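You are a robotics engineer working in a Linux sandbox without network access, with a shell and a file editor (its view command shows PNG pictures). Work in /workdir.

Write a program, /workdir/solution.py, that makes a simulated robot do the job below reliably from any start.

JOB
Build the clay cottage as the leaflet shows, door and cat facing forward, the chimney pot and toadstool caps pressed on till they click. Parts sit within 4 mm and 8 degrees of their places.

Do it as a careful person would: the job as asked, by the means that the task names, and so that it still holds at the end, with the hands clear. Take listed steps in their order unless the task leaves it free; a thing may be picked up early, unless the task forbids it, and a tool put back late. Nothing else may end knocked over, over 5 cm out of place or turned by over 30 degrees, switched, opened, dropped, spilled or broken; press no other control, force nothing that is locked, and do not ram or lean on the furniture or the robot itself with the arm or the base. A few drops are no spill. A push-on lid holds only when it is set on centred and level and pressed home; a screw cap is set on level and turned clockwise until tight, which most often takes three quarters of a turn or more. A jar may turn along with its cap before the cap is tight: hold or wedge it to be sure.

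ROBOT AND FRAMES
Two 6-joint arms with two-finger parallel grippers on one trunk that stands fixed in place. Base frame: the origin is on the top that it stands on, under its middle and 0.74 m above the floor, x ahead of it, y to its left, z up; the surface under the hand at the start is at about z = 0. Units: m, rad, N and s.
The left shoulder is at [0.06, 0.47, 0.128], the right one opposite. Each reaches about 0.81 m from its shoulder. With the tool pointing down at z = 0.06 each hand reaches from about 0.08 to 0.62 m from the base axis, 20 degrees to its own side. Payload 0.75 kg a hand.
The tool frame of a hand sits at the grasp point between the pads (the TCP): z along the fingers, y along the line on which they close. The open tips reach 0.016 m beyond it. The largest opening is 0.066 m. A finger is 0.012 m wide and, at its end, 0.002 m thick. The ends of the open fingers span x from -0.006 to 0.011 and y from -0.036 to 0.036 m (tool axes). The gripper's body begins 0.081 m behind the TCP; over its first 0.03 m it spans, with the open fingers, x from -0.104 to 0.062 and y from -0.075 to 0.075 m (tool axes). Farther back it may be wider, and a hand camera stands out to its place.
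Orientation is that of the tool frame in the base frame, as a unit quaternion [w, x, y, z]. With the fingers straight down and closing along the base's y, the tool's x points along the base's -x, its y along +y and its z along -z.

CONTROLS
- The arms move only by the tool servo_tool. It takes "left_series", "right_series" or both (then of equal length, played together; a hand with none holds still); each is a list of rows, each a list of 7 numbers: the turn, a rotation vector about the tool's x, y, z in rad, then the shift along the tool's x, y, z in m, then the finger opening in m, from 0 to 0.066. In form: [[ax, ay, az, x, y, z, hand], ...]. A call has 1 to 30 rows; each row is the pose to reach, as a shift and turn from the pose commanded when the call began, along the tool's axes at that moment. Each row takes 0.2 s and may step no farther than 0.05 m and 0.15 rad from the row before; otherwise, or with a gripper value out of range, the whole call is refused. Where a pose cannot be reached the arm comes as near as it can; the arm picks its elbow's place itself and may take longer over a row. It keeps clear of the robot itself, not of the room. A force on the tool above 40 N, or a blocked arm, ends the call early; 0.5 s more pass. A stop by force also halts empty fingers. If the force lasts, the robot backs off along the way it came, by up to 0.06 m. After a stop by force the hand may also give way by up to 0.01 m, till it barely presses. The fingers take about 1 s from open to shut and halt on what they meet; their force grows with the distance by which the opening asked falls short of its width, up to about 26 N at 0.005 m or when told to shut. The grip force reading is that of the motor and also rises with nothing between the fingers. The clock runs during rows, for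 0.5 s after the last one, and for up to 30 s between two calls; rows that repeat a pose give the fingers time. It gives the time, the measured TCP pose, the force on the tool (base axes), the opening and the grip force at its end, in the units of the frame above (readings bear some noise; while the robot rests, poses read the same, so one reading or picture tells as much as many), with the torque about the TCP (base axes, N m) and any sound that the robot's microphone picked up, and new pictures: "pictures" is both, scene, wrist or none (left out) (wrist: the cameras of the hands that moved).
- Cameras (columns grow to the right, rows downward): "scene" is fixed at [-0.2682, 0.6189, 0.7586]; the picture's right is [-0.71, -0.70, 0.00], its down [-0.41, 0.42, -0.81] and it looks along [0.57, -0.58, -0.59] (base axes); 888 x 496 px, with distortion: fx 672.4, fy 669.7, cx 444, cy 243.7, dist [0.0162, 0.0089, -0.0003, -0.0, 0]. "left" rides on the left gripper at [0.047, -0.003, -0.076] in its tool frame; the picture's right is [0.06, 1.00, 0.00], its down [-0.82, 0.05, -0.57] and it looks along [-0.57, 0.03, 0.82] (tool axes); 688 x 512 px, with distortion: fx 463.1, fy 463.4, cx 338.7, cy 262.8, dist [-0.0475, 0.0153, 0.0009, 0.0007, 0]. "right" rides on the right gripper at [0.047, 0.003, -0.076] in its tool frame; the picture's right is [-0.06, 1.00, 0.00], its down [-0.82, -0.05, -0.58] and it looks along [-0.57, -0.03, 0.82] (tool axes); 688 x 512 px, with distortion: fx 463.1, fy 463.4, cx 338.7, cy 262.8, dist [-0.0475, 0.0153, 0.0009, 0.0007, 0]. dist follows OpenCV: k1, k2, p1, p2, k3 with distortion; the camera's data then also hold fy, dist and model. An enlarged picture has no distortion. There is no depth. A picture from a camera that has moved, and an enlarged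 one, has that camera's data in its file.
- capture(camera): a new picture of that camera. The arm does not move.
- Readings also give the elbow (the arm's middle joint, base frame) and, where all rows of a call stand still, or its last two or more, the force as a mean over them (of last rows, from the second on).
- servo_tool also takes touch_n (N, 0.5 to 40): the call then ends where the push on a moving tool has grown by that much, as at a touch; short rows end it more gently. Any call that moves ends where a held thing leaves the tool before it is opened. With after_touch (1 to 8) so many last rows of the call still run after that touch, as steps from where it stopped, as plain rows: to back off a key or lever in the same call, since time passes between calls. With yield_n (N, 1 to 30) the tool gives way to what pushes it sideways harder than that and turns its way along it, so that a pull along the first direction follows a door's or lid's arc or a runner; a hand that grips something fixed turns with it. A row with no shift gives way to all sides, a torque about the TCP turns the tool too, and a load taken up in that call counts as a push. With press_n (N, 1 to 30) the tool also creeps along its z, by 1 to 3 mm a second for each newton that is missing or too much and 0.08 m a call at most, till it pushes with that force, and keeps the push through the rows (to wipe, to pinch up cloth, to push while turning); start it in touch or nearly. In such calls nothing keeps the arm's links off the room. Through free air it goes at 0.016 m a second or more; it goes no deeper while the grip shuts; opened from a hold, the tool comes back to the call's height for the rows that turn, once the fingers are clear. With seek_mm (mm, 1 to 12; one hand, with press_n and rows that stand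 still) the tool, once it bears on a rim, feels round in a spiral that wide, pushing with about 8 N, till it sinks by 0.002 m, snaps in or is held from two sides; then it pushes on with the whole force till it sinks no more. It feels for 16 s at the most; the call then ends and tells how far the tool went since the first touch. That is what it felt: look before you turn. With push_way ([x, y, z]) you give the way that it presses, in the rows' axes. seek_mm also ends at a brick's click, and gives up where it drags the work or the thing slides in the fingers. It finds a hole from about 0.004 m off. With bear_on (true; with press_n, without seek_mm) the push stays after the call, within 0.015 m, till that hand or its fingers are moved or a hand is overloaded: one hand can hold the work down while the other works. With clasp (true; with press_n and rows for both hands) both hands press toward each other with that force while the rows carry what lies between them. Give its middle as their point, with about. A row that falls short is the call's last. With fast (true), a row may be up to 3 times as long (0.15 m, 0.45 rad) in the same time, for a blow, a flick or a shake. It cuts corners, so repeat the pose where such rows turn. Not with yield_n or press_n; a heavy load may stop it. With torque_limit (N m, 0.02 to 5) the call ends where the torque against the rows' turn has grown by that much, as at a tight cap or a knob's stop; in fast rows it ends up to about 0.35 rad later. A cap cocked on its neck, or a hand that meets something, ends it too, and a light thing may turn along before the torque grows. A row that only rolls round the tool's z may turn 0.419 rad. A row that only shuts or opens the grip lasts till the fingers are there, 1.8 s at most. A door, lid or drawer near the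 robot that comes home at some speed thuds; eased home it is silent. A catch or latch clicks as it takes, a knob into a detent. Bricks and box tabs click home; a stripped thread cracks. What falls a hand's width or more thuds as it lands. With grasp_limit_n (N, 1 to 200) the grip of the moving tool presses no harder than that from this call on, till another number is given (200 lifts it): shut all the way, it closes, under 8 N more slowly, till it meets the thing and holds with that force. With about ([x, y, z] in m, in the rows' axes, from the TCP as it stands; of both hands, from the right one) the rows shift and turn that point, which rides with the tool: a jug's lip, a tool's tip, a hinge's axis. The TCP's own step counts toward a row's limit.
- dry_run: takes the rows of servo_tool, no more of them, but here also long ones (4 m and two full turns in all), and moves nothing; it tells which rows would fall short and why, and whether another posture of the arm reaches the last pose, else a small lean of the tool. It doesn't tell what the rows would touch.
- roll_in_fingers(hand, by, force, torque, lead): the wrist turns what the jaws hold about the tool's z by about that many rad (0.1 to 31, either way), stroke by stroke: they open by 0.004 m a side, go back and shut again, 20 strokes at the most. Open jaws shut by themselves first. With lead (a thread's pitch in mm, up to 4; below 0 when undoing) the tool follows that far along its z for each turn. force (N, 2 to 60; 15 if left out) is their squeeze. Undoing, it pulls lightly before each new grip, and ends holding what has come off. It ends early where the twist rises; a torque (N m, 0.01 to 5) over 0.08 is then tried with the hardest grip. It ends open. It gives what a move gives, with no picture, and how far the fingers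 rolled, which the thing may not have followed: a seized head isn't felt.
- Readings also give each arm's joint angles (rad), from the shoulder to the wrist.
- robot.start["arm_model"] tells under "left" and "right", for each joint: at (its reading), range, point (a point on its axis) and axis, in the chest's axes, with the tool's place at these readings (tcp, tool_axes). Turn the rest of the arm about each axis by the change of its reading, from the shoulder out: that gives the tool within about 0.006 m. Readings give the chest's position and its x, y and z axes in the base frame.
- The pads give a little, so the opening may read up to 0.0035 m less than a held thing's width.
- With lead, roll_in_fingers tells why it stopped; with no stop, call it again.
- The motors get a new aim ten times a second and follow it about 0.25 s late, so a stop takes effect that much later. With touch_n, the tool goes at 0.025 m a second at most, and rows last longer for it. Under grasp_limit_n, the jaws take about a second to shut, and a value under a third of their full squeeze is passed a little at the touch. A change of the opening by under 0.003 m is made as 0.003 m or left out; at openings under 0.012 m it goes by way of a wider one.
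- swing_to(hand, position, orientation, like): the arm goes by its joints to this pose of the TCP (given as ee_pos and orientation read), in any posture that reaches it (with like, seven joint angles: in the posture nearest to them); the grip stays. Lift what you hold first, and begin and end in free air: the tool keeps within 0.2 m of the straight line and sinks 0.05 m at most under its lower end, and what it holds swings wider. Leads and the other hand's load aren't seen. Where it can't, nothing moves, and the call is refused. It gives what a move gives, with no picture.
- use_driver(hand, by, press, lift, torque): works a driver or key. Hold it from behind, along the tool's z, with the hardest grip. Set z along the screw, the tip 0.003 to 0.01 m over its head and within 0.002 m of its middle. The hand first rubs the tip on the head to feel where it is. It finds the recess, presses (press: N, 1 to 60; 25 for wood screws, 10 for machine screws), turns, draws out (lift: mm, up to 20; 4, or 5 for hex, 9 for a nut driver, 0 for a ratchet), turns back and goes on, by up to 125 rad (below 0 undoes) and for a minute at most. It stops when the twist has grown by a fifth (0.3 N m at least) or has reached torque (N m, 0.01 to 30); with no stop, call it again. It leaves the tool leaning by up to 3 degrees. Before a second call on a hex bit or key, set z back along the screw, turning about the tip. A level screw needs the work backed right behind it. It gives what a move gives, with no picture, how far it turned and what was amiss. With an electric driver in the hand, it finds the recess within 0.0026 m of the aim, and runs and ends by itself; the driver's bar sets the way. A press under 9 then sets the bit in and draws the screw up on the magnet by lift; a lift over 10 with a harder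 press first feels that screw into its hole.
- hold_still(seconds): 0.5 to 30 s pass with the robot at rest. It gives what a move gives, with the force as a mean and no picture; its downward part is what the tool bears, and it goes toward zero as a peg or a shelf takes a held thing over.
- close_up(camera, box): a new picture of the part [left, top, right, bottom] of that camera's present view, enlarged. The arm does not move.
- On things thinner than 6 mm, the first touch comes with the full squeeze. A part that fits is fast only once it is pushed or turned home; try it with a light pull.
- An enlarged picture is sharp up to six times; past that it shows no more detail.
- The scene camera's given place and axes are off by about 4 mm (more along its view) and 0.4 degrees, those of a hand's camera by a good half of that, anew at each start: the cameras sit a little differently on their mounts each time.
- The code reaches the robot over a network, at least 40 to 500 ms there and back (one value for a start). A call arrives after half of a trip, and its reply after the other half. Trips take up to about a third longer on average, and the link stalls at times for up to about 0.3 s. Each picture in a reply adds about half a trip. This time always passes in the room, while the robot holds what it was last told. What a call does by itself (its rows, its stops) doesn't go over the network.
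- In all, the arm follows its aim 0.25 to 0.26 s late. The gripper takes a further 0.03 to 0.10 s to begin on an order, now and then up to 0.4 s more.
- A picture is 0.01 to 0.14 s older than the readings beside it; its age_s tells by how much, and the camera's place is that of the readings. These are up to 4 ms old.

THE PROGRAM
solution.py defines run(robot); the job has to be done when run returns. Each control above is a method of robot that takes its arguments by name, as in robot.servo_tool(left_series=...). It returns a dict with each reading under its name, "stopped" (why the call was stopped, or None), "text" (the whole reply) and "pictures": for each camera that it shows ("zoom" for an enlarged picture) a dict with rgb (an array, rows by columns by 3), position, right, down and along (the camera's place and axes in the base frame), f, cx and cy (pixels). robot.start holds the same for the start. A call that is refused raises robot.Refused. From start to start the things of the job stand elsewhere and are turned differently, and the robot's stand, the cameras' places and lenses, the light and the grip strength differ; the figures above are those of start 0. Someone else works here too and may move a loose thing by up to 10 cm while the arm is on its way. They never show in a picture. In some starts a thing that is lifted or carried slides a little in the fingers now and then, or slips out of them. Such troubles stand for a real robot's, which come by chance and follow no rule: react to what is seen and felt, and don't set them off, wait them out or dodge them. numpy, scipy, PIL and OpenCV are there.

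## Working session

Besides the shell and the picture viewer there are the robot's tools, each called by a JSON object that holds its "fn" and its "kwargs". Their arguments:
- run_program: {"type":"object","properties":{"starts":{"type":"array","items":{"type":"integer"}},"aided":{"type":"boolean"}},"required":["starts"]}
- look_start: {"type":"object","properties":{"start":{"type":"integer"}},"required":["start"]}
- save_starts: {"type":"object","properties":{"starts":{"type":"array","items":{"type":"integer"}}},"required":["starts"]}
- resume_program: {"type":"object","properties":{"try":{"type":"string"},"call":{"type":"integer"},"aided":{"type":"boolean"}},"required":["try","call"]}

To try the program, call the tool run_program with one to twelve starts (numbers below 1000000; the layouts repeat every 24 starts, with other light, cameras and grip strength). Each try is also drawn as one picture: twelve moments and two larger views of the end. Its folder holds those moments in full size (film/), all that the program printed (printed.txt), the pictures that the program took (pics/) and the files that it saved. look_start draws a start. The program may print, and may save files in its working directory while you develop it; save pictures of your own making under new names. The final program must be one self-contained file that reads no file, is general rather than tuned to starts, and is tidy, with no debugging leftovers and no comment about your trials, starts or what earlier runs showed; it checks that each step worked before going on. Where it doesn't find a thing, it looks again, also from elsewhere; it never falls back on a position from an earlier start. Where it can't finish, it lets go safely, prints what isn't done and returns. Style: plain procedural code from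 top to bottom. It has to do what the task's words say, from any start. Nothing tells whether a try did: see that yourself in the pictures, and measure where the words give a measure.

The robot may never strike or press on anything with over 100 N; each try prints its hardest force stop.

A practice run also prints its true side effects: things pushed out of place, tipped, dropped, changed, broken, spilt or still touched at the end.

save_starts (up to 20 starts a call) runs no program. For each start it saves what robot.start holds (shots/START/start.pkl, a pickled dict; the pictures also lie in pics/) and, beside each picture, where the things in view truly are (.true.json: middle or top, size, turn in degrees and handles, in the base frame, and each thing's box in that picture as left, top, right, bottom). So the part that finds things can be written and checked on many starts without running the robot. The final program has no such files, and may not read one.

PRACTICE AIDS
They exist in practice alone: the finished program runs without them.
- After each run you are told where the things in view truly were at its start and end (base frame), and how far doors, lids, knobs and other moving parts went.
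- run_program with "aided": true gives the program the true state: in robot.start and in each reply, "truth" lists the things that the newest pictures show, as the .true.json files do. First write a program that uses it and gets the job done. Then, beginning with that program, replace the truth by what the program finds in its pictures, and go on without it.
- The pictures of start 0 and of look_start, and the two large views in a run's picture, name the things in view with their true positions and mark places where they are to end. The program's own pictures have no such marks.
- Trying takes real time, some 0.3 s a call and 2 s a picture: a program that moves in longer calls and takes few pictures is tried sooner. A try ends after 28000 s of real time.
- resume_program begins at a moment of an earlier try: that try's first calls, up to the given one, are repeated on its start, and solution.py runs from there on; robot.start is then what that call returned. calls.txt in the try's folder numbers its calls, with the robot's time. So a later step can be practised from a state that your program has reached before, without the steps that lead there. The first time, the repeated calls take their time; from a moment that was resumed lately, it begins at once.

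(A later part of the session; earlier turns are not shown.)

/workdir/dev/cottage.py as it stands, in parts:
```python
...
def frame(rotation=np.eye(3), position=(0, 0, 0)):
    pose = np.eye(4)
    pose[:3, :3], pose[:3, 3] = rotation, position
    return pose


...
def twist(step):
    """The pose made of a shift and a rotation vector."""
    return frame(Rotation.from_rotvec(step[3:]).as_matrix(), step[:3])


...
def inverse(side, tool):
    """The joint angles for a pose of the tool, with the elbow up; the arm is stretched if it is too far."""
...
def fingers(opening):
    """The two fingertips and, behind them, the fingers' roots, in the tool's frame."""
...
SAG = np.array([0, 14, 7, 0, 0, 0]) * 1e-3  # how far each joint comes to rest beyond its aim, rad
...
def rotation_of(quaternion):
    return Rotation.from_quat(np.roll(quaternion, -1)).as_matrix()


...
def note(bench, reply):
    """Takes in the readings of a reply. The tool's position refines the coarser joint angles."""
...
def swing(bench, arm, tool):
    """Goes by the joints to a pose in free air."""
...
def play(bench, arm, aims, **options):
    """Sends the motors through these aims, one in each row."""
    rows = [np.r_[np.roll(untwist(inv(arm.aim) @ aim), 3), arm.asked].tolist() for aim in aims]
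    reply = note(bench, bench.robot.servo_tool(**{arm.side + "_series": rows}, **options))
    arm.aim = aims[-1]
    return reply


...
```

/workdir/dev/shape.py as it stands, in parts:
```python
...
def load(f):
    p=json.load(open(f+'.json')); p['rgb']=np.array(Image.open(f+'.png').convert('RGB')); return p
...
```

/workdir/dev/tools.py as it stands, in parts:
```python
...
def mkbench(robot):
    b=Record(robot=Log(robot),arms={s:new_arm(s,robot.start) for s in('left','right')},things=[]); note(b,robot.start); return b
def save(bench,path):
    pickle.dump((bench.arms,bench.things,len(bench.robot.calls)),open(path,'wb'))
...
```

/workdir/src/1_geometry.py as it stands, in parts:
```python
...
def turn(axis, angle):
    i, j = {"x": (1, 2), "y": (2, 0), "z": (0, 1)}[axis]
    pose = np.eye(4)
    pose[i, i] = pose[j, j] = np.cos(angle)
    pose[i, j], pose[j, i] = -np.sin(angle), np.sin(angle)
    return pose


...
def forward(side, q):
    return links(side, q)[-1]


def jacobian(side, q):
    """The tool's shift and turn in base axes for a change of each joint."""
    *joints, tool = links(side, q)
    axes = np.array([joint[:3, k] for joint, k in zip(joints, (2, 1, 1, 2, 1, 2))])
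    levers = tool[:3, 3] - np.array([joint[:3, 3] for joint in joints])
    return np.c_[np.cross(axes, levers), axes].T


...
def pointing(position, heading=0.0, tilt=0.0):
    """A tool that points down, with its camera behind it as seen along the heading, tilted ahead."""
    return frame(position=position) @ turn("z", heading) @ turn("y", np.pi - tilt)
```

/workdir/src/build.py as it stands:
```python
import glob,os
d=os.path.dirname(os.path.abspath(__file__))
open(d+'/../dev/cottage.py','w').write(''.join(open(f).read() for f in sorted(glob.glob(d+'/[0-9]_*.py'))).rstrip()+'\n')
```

View /workdir/runs/013_start0/sheet.png

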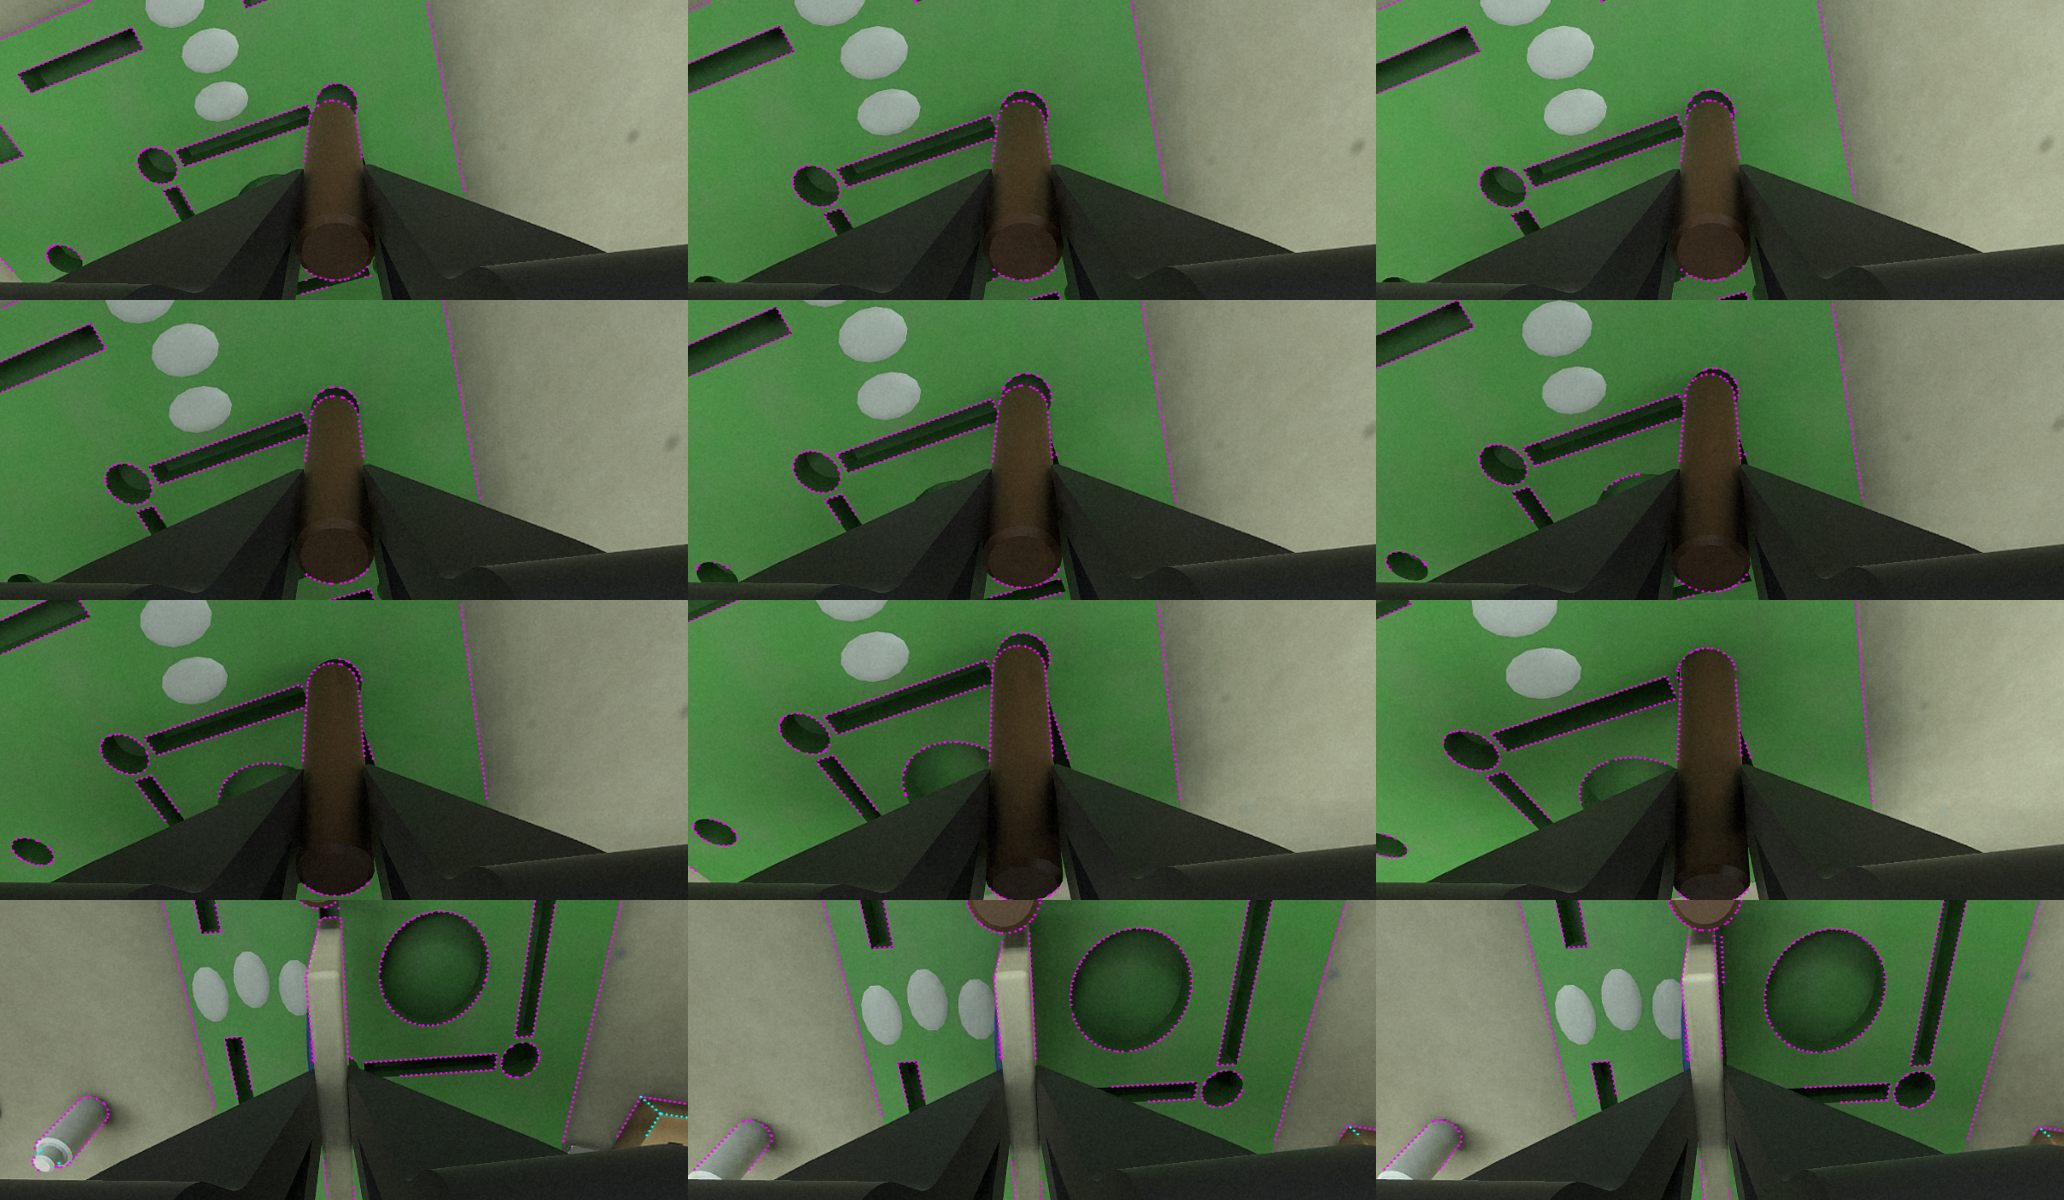

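```bash
cd /workdir
cat > /tmp/t3.py <<'E'
import sys; sys.path.insert(0,'/workdir/dev')
from tools import *
np.set_printoptions(precision=1)
calls=pickle.load(open(sys.argv[1],'rb')); b=Record(arms={'right':Record(offsets=np.zeros(6))}); arm=b.arms['right']; aim=None; q0=None; a0=None
for i,(n,k,r) in enumerate(calls):
    if n=='swing_to':
        if k['hand']!='right': continue
        aim=frame(rotation_of(k['orientation']),k['position']); rows=0
    elif 'right_series' in k: aim=aim@twist(np.roll(k['right_series'][-1][:6],3)); rows=len(k['right_series'])
    else: continue
    note(b,r); a=inverse('right',aim)
    if q0 is not None and int(sys.argv[2])<=i<int(sys.argv[3]): print(i,n[:2],rows,'dq',' '.join(f'{x:6.1f}' for x in np.clip((arm.q-q0)*1000,-999,999)),'| aim-q',' '.join(f'{x:6.1f}' for x in (a-arm.q)*1000),r['right_wrist_force'][2])
    q0=arm.q
E
python3 /tmp/t3.py runs/013_start0/calls.pkl 12 70
```

```text
12 se 1 dq    0.2    0.9   -1.9    0.1    1.5    0.0 | aim-q   -0.3   -1.9  -16.0    0.4    5.5   -3.8 -3.1
13 sw 0 dq  440.3    8.4   63.6 -112.8  -78.9 -453.0 | aim-q    0.8  -20.9   -0.7   -1.6   -3.7   -3.5 2.8
14 se 1 dq    0.9   -0.1    0.7   -2.7   -0.2    0.0 | aim-q   -0.1  -20.8   -1.4    1.1   -3.5   -3.5 2.9
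15 sw 0 dq -280.5 -505.3  547.1  258.3    7.1  884.0 | aim-q   -4.7  -12.5    2.4    6.4    4.7    6.0 1.6
16 se 1 dq   -5.0   -1.9    3.4    2.0    0.0    0.0 | aim-q    0.3  -10.6   -1.0    4.4    4.7    6.0 1.9
17 sw 0 dq  715.1 -114.4  130.2 -207.9 -154.9 -785.0 | aim-q    4.4   -9.7    0.7   -1.2   -3.1   -2.8 4.1
18 se 1 dq    3.5   -1.8    2.1   -1.7   -2.2    0.0 | aim-q    0.9   -8.0   -1.5    0.4   -0.8   -2.8 2.3
19 sw 0 dq  728.6  183.8 -250.2  -62.3  140.2 -162.0 | aim-q    2.6   -3.0  -13.8   -1.5    1.7   -0.2 -3.1
20 se 1 dq    0.8   -0.2   -0.5   -0.2   -0.1    0.0 | aim-q    1.8   -2.9  -13.4   -1.3    1.8   -0.2 -2.6
21 sw 0 dq -810.7  151.5   10.0  176.3 -442.8 -452.0 | aim-q   -5.9   -1.4  -16.6    8.7   -3.7   -5.9 -2.2
22 se 1 dq   -0.0   -0.5   -0.1   -0.0   -1.7    0.0 | aim-q   -5.9   -1.0  -16.5    8.7   -2.0   -5.9 -1.8
23 sw 0 dq  505.1  220.0 -239.1  -99.5  -96.1  999.0 | aim-q    0.2   -1.0  -18.0    1.1   -2.9   -0.7 -2.2
24 se 1 dq    0.6   -0.1   -0.7   -1.7   -0.5    0.0 | aim-q   -0.4   -0.9  -17.3    2.8   -2.5   -0.7 -1.8
25 sw 0 dq -483.4  223.8 -270.0  262.3  476.8  489.0 | aim-q    0.3   -2.8  -16.2    2.5    7.0    4.4 -2.9
26 se 1 dq    0.2    0.3   -1.3    1.1    1.6    0.0 | aim-q    0.1   -3.1  -15.0    1.4    5.4    4.4 -1.6
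27 sw 0 dq -151.2  -66.4  -38.6 -218.6 -131.0 -778.0 | aim-q    0.6  -26.8  -13.7   -4.8   -4.8   -2.2 -0.9
28 se 1 dq   -0.3   -1.9   -0.8   -3.1   -3.1    0.0 | aim-q    0.8  -25.0  -12.9   -1.7   -1.8   -2.2 0.1
29 sw 0 dq -709.2 -558.7  508.9   -1.5   22.3   68.0 | aim-q   -0.2  -13.7   -0.4   -0.2    1.8    5.0 2.5
30 sw 0 dq  800.9  -55.7  553.0  -33.1 -528.3 -784.0 | aim-q    4.7  -15.7    4.8   -3.1   -8.3    4.2 0.9
31 se 1 dq    1.8   -3.8    4.9   -0.2   -5.9    0.0 | aim-q    2.9  -11.9   -0.2   -2.9   -2.4    4.2 0.5
32 se 1 dq    0.3   -3.6    3.4   -1.7   -3.1    0.0 | aim-q    2.6   -8.3   -3.6   -1.2    0.7    4.2 0.9
33 se 2 dq    3.0   51.1   71.8   -0.0 -119.2   11.0 | aim-q    3.6    1.4   -6.5   -3.6    5.7   -0.9 3.0
34 se 1 dq    0.1   32.0   33.4    0.1  -62.7  -14.0 | aim-q    4.5    6.6   -8.9   -4.3    2.7    5.1 2.7
35 se 1 dq    0.1    5.0    1.7    0.1   -3.2    0.0 | aim-q    4.3    1.5  -10.5   -4.4    6.0    5.1 4.4
36 se 4 dq    1.8  -61.4  -39.0   -2.2   87.3    1.0 | aim-q   -0.8   -7.6  -19.4    1.0    6.0   -0.3 -4.8
37 se 2 dq    4.1  -59.7  -55.1   -0.9  101.3    0.0 | aim-q   -3.2   -7.6  -20.7    0.5    7.8   -0.5 -2.8
38 sw 0 dq  643.8  472.4 -394.6    0.7  -52.0  686.0 | aim-q    0.4   -0.6  -17.5    0.9   -2.4    3.7 -0.6
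39 se 1 dq    0.1    0.6   -1.5    0.1   -0.0    0.0 | aim-q    0.2   -1.2  -16.0    0.9   -2.3    3.7 0.5
40 se 2 dq   -9.9   51.0   34.4   20.5  -84.4  -17.0 | aim-q   -4.9    1.3   -4.4    4.6    0.2   -6.4 2.0
41 se 1 dq   -2.7    2.2    1.7    2.7   -0.8   -4.0 | aim-q   -3.9   -0.1   -5.6    3.1    0.1   -4.8 1.4
42 se 1 dq   -1.8    2.7   -3.9   -2.4    0.7   -3.0 | aim-q   -0.4  -24.1  -12.8   -2.0   -0.9   -2.3 -4.2
43 se 1 dq   -0.5   -1.6   -0.9   -0.3   -0.2    0.0 | aim-q    5.9  -24.6   -1.3    5.5   -1.6    3.8 -2.2
44 se 1 dq    0.2   -0.2    0.4    0.1   -0.3    0.0 | aim-q    5.7  -24.4   -1.7    5.4   -1.3    3.8 -1.4
45 se 1 dq    2.9    8.7    1.0   -0.1   -0.2    3.0 | aim-q    6.6   -3.6   -2.2   -5.1   -3.4    7.1 2.1
46 se 1 dq    4.5   -3.8    1.2   -4.8   -4.1    2.0 | aim-q    3.1  -23.9   -2.9   -1.7   -0.6    7.5 -1.6
47 se 1 dq   -1.1   -1.0    0.5    0.5   -0.2    9.0 | aim-q   -5.6  -14.9  -15.0    6.6    6.9   -0.1 -2.2
48 se 6 dq   -4.9   21.5   14.2    7.0  -34.6   -9.0 | aim-q   -1.8   -4.6   -1.0    1.1    0.3   -1.6 3.1
49 se 4 dq   -1.0  -21.8  -19.1   -0.5   41.8    0.0 | aim-q    0.7  -22.3  -14.9   -2.7    3.9    5.3 -3.8
50 se 1 dq    0.1   -0.4   -0.4    0.0   -0.1    0.0 | aim-q    0.6  -21.9  -14.4   -2.7    4.0    5.3 -3.8
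51 se 1 dq   11.3   -0.1    3.4  -10.4   -6.7   18.0 | aim-q    2.8  -21.8    0.9   -0.1   -2.0   -3.1 -1.0
52 se 1 dq   -4.4   -1.1    1.6    7.3   -0.7  -11.0 | aim-q   -2.0  -19.1    1.4    1.1   -1.7    0.4 -0.7
53 se 1 dq    2.4    0.8    4.0   -4.3    2.6    0.0 | aim-q    4.0   -2.1   -1.4   -1.5    0.2    5.5 1.4
54 se 1 dq    1.9    0.1   -1.6   -3.1    0.2    2.0 | aim-q    2.5  -12.5  -15.0    1.5   -4.4    5.6 -2.7
55 se 5 dq   -5.7   17.9   12.2    5.7  -40.3    2.0 | aim-q    1.3   -2.0    3.8    0.7   -0.8    4.1 1.7
56 se 4 dq   -0.8  -20.8  -16.8   -2.5   41.4    0.0 | aim-q    0.8  -20.7  -15.1    1.1   -0.7    5.7 -4.1
57 se 1 dq    0.1   -0.2   -1.1    0.1    0.0    0.0 | aim-q    0.7  -20.5  -13.9    1.0   -0.7    5.7 -3.7
58 se 1 dq    1.0  -20.4   24.9   -6.5  -31.7    5.0 | aim-q    8.1  -17.6    1.0   -1.9  -11.2    5.0 -0.7
59 se 1 dq    8.6    4.4    2.9   -5.2   -9.9    3.0 | aim-q    1.8   -0.2   -1.0    3.1   -3.7   -0.5 2.2
60 se 6 dq   -5.6   12.7    7.6    5.2  -30.0   -8.0 | aim-q   -1.1    6.6    7.7    3.1   -7.9    3.7 16.1
61 se 3 dq   -3.8   -9.0  -17.4    1.6   33.4    1.0 | aim-q    3.8  -24.2   -8.9   -0.1   -4.1    2.9 -3.6
62 se 1 dq    0.1   -0.4   -0.4    0.0   -0.1    0.0 | aim-q    3.8  -23.8   -8.5   -0.1   -4.0    2.9 -3.5
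63 se 1 dq   -6.9  -42.8   54.4    2.0  -70.3   -7.0 | aim-q    1.9  -21.8    5.5    0.2   -9.1   -0.0 -0.6
64 se 1 dq    0.2   -1.0    5.3   -1.9   -9.8    2.0 | aim-q    8.1  -17.8    2.6    0.6   -1.6    4.0 -0.5
65 se 1 dq    3.7    4.2    1.8    0.3    5.2   -2.0 | aim-q    6.8   -4.4    1.2    1.2    6.2    0.5 1.9
66 se 1 dq    2.1   -3.2   -4.0    0.0    6.0    0.0 | aim-q    5.5  -21.9  -12.0    0.2   -4.3    5.4 -3.0
67 se 6 dq    2.6    6.8   15.4   -2.7  -37.7    7.0 | aim-q   -4.2    8.9    6.5    3.6   -9.2   -1.4 12.7
68 se 3 dq   -0.1   -9.1  -14.7    3.9   29.7   -1.0 | aim-q    2.7  -24.0   -9.2   -2.6   -1.4    5.1 -3.5
69 se 1 dq    0.3   -1.9   -0.4   -1.9   -0.3    0.0 | aim-q    2.4  -22.1   -8.9   -0.8   -1.1    5.1 -3.7
```

```bash
cd /workdir; cat > solution.py <<'E'
import sys; sys.path.insert(0,'/workdir/dev')
from tools import *
def run(robot):
    b=mkbench(robot); arm=b.arms['right']; swing(b,arm,pointing((.25,-.15,.2),.6)); q0=inverse('right',arm.aim); out=[]
    def go(ds):
        r=play(b,arm,[forward('right',q0+np.multiply(d,.001)) for d in ds]); out.append(np.r_[np.broadcast_to(ds[-1],6),(arm.q-q0)*1000,r['clock']])
    for d in list(range(0,26))+list(range(24,-16,-1))+list(range(-14,20)): go([d])
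    for d in (40,0,40,0):
        for k in range(4): go([d])
    for rep in range(6):
        for d in (0,2,4):
            go([d+a*(-1)**k for k,a in enumerate(np.linspace(1,0,14)[:,None]*np.array([10,20,16,10,10,10]))]+[d,d])
    np.save('id.npy',np.array(out))
E
```

```text
(no output)
```

{"fn": "run_program", "kwargs": {"starts": [0]}}

```text
start 0: the program ran to its end; ended at 203 s after 135 calls; force stops 0; side effects: none; picture: runs/014_start0/film.png
truly, at the start (base frame, m): cottage lawn middle [0.162, -0.131, 0.008], turned 13.0 degrees; battery tea light middle [0.14, 0.02, 0.018], turned 72.0 degrees; blue door wall middle [0.215, 0.004, 0.039], turned 0.0 degrees; window wall middle [0.215, 0.039, 0.039], turned 0.0 degrees; window wall middle [0.215, 0.073, 0.039], turned 0.0 degrees; window wall middle [0.215, 0.107, 0.039], turned 0.0 degrees; corner log middle [0.196, -0.346, 0.039], turned -90.0 degrees; corner log middle [0.196, -0.39, 0.039], turned -90.0 degrees; corner log middle [0.244, -0.346, 0.039], turned -90.0 degrees; corner log middle [0.244, -0.39, 0.039], turned -90.0 degrees; cottage roof middle [0.383, 0.071, 0.028], turned -69.0 degrees; toadstool stem middle [0.392, -0.391, 0.023], turned 164.0 degrees; toadstool stem middle [0.221, -0.26, 0.023], turned 39.0 degrees; picket fence middle [0.215, 0.175, 0.024], turned 0.0 degrees; picket fence middle [0.215, 0.141, 0.024], turned 0.0 degrees; cat figure middle [0.329, -0.238, 0.026], turned 105.0 degrees
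truly, at the end (base frame, m): cottage lawn middle [0.162, -0.131, 0.008], turned 13.0 degrees; battery tea light middle [0.14, 0.02, 0.018], turned 72.0 degrees; blue door wall middle [0.215, 0.004, 0.039], turned 0.0 degrees; window wall middle [0.215, 0.039, 0.039], turned 0.0 degrees; window wall middle [0.215, 0.073, 0.039], turned 0.0 degrees; window wall middle [0.215, 0.107, 0.039], turned 0.0 degrees; corner log middle [0.196, -0.346, 0.039], turned -90.0 degrees; corner log middle [0.196, -0.39, 0.039], turned -90.0 degrees; corner log middle [0.244, -0.346, 0.039], turned -90.0 degrees; corner log middle [0.244, -0.39, 0.039], turned -90.0 degrees; cottage roof middle [0.383, 0.071, 0.028], turned -69.0 degrees; toadstool stem middle [0.392, -0.391, 0.023], turned 164.0 degrees; toadstool stem middle [0.221, -0.26, 0.023], turned 39.0 degrees; picket fence middle [0.215, 0.175, 0.024], turned 0.0 degrees; picket fence middle [0.215, 0.141, 0.024], turned 0.0 degrees; cat figure middle [0.329, -0.238, 0.026], turned 105.0 degrees
```

```bash
cd /workdir; python3 - <<'E'
import numpy as np,cv2,glob
A=np.load(sorted(glob.glob('runs/*/id.npy'))[-1]); im=np.full((760,1500,3),255,np.uint8)
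for j in range(6):
    ox,oy=(j%3)*500+200,(j//3)*380+270; c=A[:100,6+j].mean()-A[:100,j].mean()
    for g in range(-15,26,5):
        cv2.line(im,(ox+g*10,oy+100),(ox+g*10,oy-250),(220,)*3); cv2.line(im,(ox-150,oy-g*10+50),(ox+250,oy-g*10+50),(220,)*3)
    for s,col in((slice(0,26),(255,0,0)),(slice(25,66),(0,0,255)),(slice(65,100),(0,160,0))):
        P=np.int32(np.c_[ox+A[s,j]*10,oy-(A[s,6+j]-c)*10]); cv2.polylines(im,[P],False,col,1,cv2.LINE_AA)
        for p in P: cv2.circle(im,tuple(p),2,col,-1)
cv2.imwrite('v/a.png',im); np.set_printoptions(precision=1,suppress=True,linewidth=200)
print(np.c_[A[100:,0],A[100:,6:12]-A[100:,:6],A[100:,12]])
E
```

```text
[[ 40.   -2.2   7.1  -0.2  -5.1  -6.4  -6.  112.4]
 [ 40.   -1.9   8.3   1.4  -4.9  -6.7  -4.  113.5]
 [ 40.   -1.6   8.5   1.9  -4.8  -6.5  -4.  114.6]
 [ 40.   -1.6   8.7   2.3  -4.8  -6.4  -4.  115.7]
 [  0.    5.8  23.8  18.2   0.4   8.1   8.  116.8]
 [  0.    5.4  20.9  17.8   0.2   2.2   5.  117.9]
 [  0.    5.2  20.4  17.5   0.1   2.2   5.  119. ]
 [  0.    5.3  20.2  17.2   0.2   2.1   5.  120.1]
 [ 40.    5.6   1.4   6.6  -2.7  -8.7   3.  121.2]
 [ 40.    6.1   1.7   9.1  -1.4  -8.5   3.  122.3]
 [ 40.    6.    2.    9.4  -1.5  -8.4   3.  123.4]
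 [ 40.    6.    1.7  10.6  -1.4  -8.9   3.  124.5]
 [  0.    1.5  26.6  19.2   2.7   2.7   3.  125.6]
 [  0.    1.4  21.2  19.    1.6  -2.8  -2.  126.7]
 [  0.    1.3  21.   18.6   1.6  -3.   -2.  127.8]
 [  0.    1.3  20.5  18.3   1.6  -2.9  -2.  128.9]
 [  0.   -2.   16.1  11.9   2.    0.2  -4.  133. ]
 [  2.    2.5  12.7  15.   -2.3   0.3  -1.  137.1]
 [  4.    3.6  14.5  13.4   1.3  -6.3   3.  141.2]
 [  0.    1.9  10.1  15.9  -0.1  -4.3   0.  145.3]
 [  2.   -2.   15.1   4.8   3.   -1.3  -6.  149.4]
 [  4.    3.3  14.2   6.2   3.2   0.7   3.  153.4]
 [  0.   -0.1  13.3  15.    2.   -3.1   0.  157.5]
 [  2.    1.3   9.9  19.9   3.1  -6.9  -1.  161.6]
 [  4.    1.4  11.1  15.1  -0.8  -5.1  -1.  165.7]
 [  0.   -0.3  11.9  15.7  -0.2  -2.4   1.  169.8]
 [  2.   -2.2   9.7  13.3  -2.1  -1.5  -4.  173.9]
 [  4.    4.   10.8  11.5  -1.6   0.6   1.  178. ]
 [  0.   -0.5  13.7   8.3   1.7  -2.   -2.  182. ]
 [  2.    3.   13.2   9.9   1.   -1.3  -1.  186.1]
 [  4.   -1.    7.8  16.9   1.   -5.2  -1.  190.2]
 [  0.    2.7  10.2  14.9  -0.2  -0.1   1.  194.4]
 [  2.    3.8   9.3  15.   -0.6  -1.5  -1.  198.5]
 [  4.    1.   10.   13.3   3.   -2.2   1.  202.6]]
```

View /workdir/v/a.png

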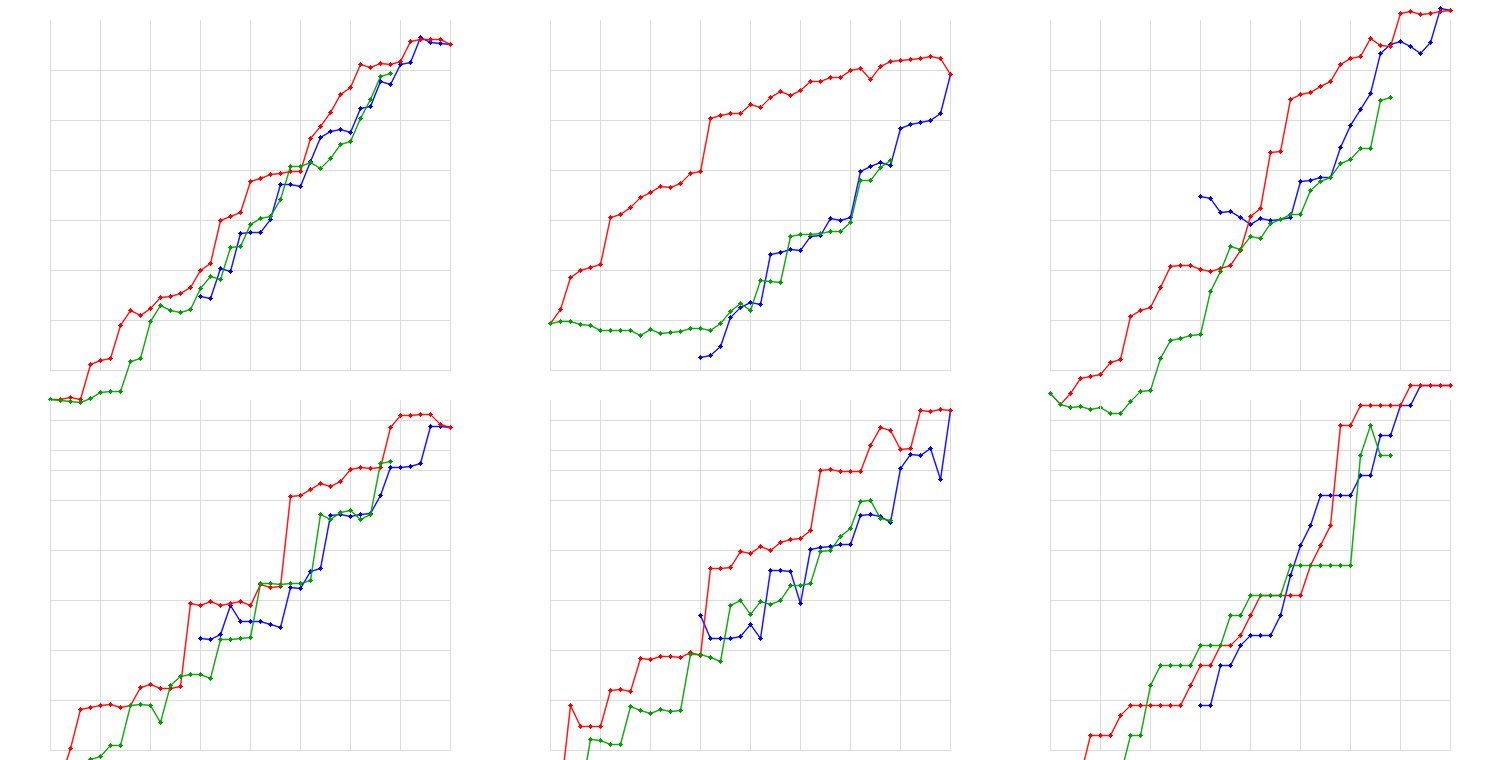

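```bash
cd /workdir; python3 - <<'E'
import sys; sys.path.insert(0,'/workdir/dev')
from tools import *
A=np.load(sorted(glob.glob('runs/*/id.npy'))[-1]); q0=inverse('right',pointing((.25,-.15,.2),.6))-SAG; J=jacobian('right',q0); R=turn('z',q0[0])[:3,:3]
E=A[:,6:12]-A[:,:6]
for name,s in (('dither',slice(116,None)),('up',slice(8,26)),('down',slice(48,66)),('up2',slice(84,100))):
    e=E[s]; c=e@J.T; c=np.c_[c[:,:3]@R,c[:,3:]@R]; foot=c[:,:3]+np.cross(c[:,3:],[0,0,-.06])
    print(name,'joint mean',e.mean(0),'sd',e.std(0),'\n   cart sd',c.std(0),'foot',foot.std(0))
    if name=='dither': print(np.corrcoef(e.T))
d=np.diff(A[:100,6:12],axis=0)-np.diff(A[:100,:6],axis=0); print(np.corrcoef(d.T))
E
```

```text
dither joint mean [ 1.13 11.86 13.11  0.74 -2.3  -0.65] sd [2.05 2.24 3.69 1.75 2.32 2.26] 
   cart sd [0.79 0.77 0.85 1.75 2.62 1.65] foot [0.88 0.8  0.85]
[[ 1.   -0.14  0.09 -0.21  0.07  0.72]
 [-0.14  1.   -0.65  0.38  0.31 -0.15]
 [ 0.09 -0.65  1.   -0.32 -0.56  0.22]
 [-0.21  0.38 -0.32  1.   -0.21  0.02]
 [ 0.07  0.31 -0.56 -0.21  1.   -0.12]
 [ 0.72 -0.15  0.22  0.02 -0.12  1.  ]]
up joint mean [-0.02  4.35  8.28 -1.8  -3.68  1.29] sd [0.99 1.17 2.3  1.44 1.87 2.16] 
   cart sd [0.39 0.46 0.88 1.46 3.03 2.15] foot [0.56 0.52 0.88]
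down joint mean [ 1.07 23.75  9.37  3.19  2.53 -0.71] sd [1.18 1.47 1.42 2.1  2.38 1.82] 
   cart sd [0.39 0.52 0.56 2.11 3.35 1.59] foot [0.56 0.6  0.56]
up2 joint mean [-0.48  3.72  5.48 -0.86 -3.37 -1.61] sd [1.09 1.23 1.02 1.76 1.58 3.04] 
   cart sd [0.37 0.47 0.54 1.74 2.2  2.54] foot [0.47 0.54 0.54]
[[ 1.    0.16  0.   -0.22  0.05  0.58]
 [ 0.16  1.   -0.1   0.04  0.55  0.12]
 [ 0.   -0.1   1.    0.15 -0.22 -0.03]
 [-0.22  0.04  0.15  1.    0.03 -0.14]
 [ 0.05  0.55 -0.22  0.03  1.    0.04]
 [ 0.58  0.12 -0.03 -0.14  0.04  1.  ]]
```

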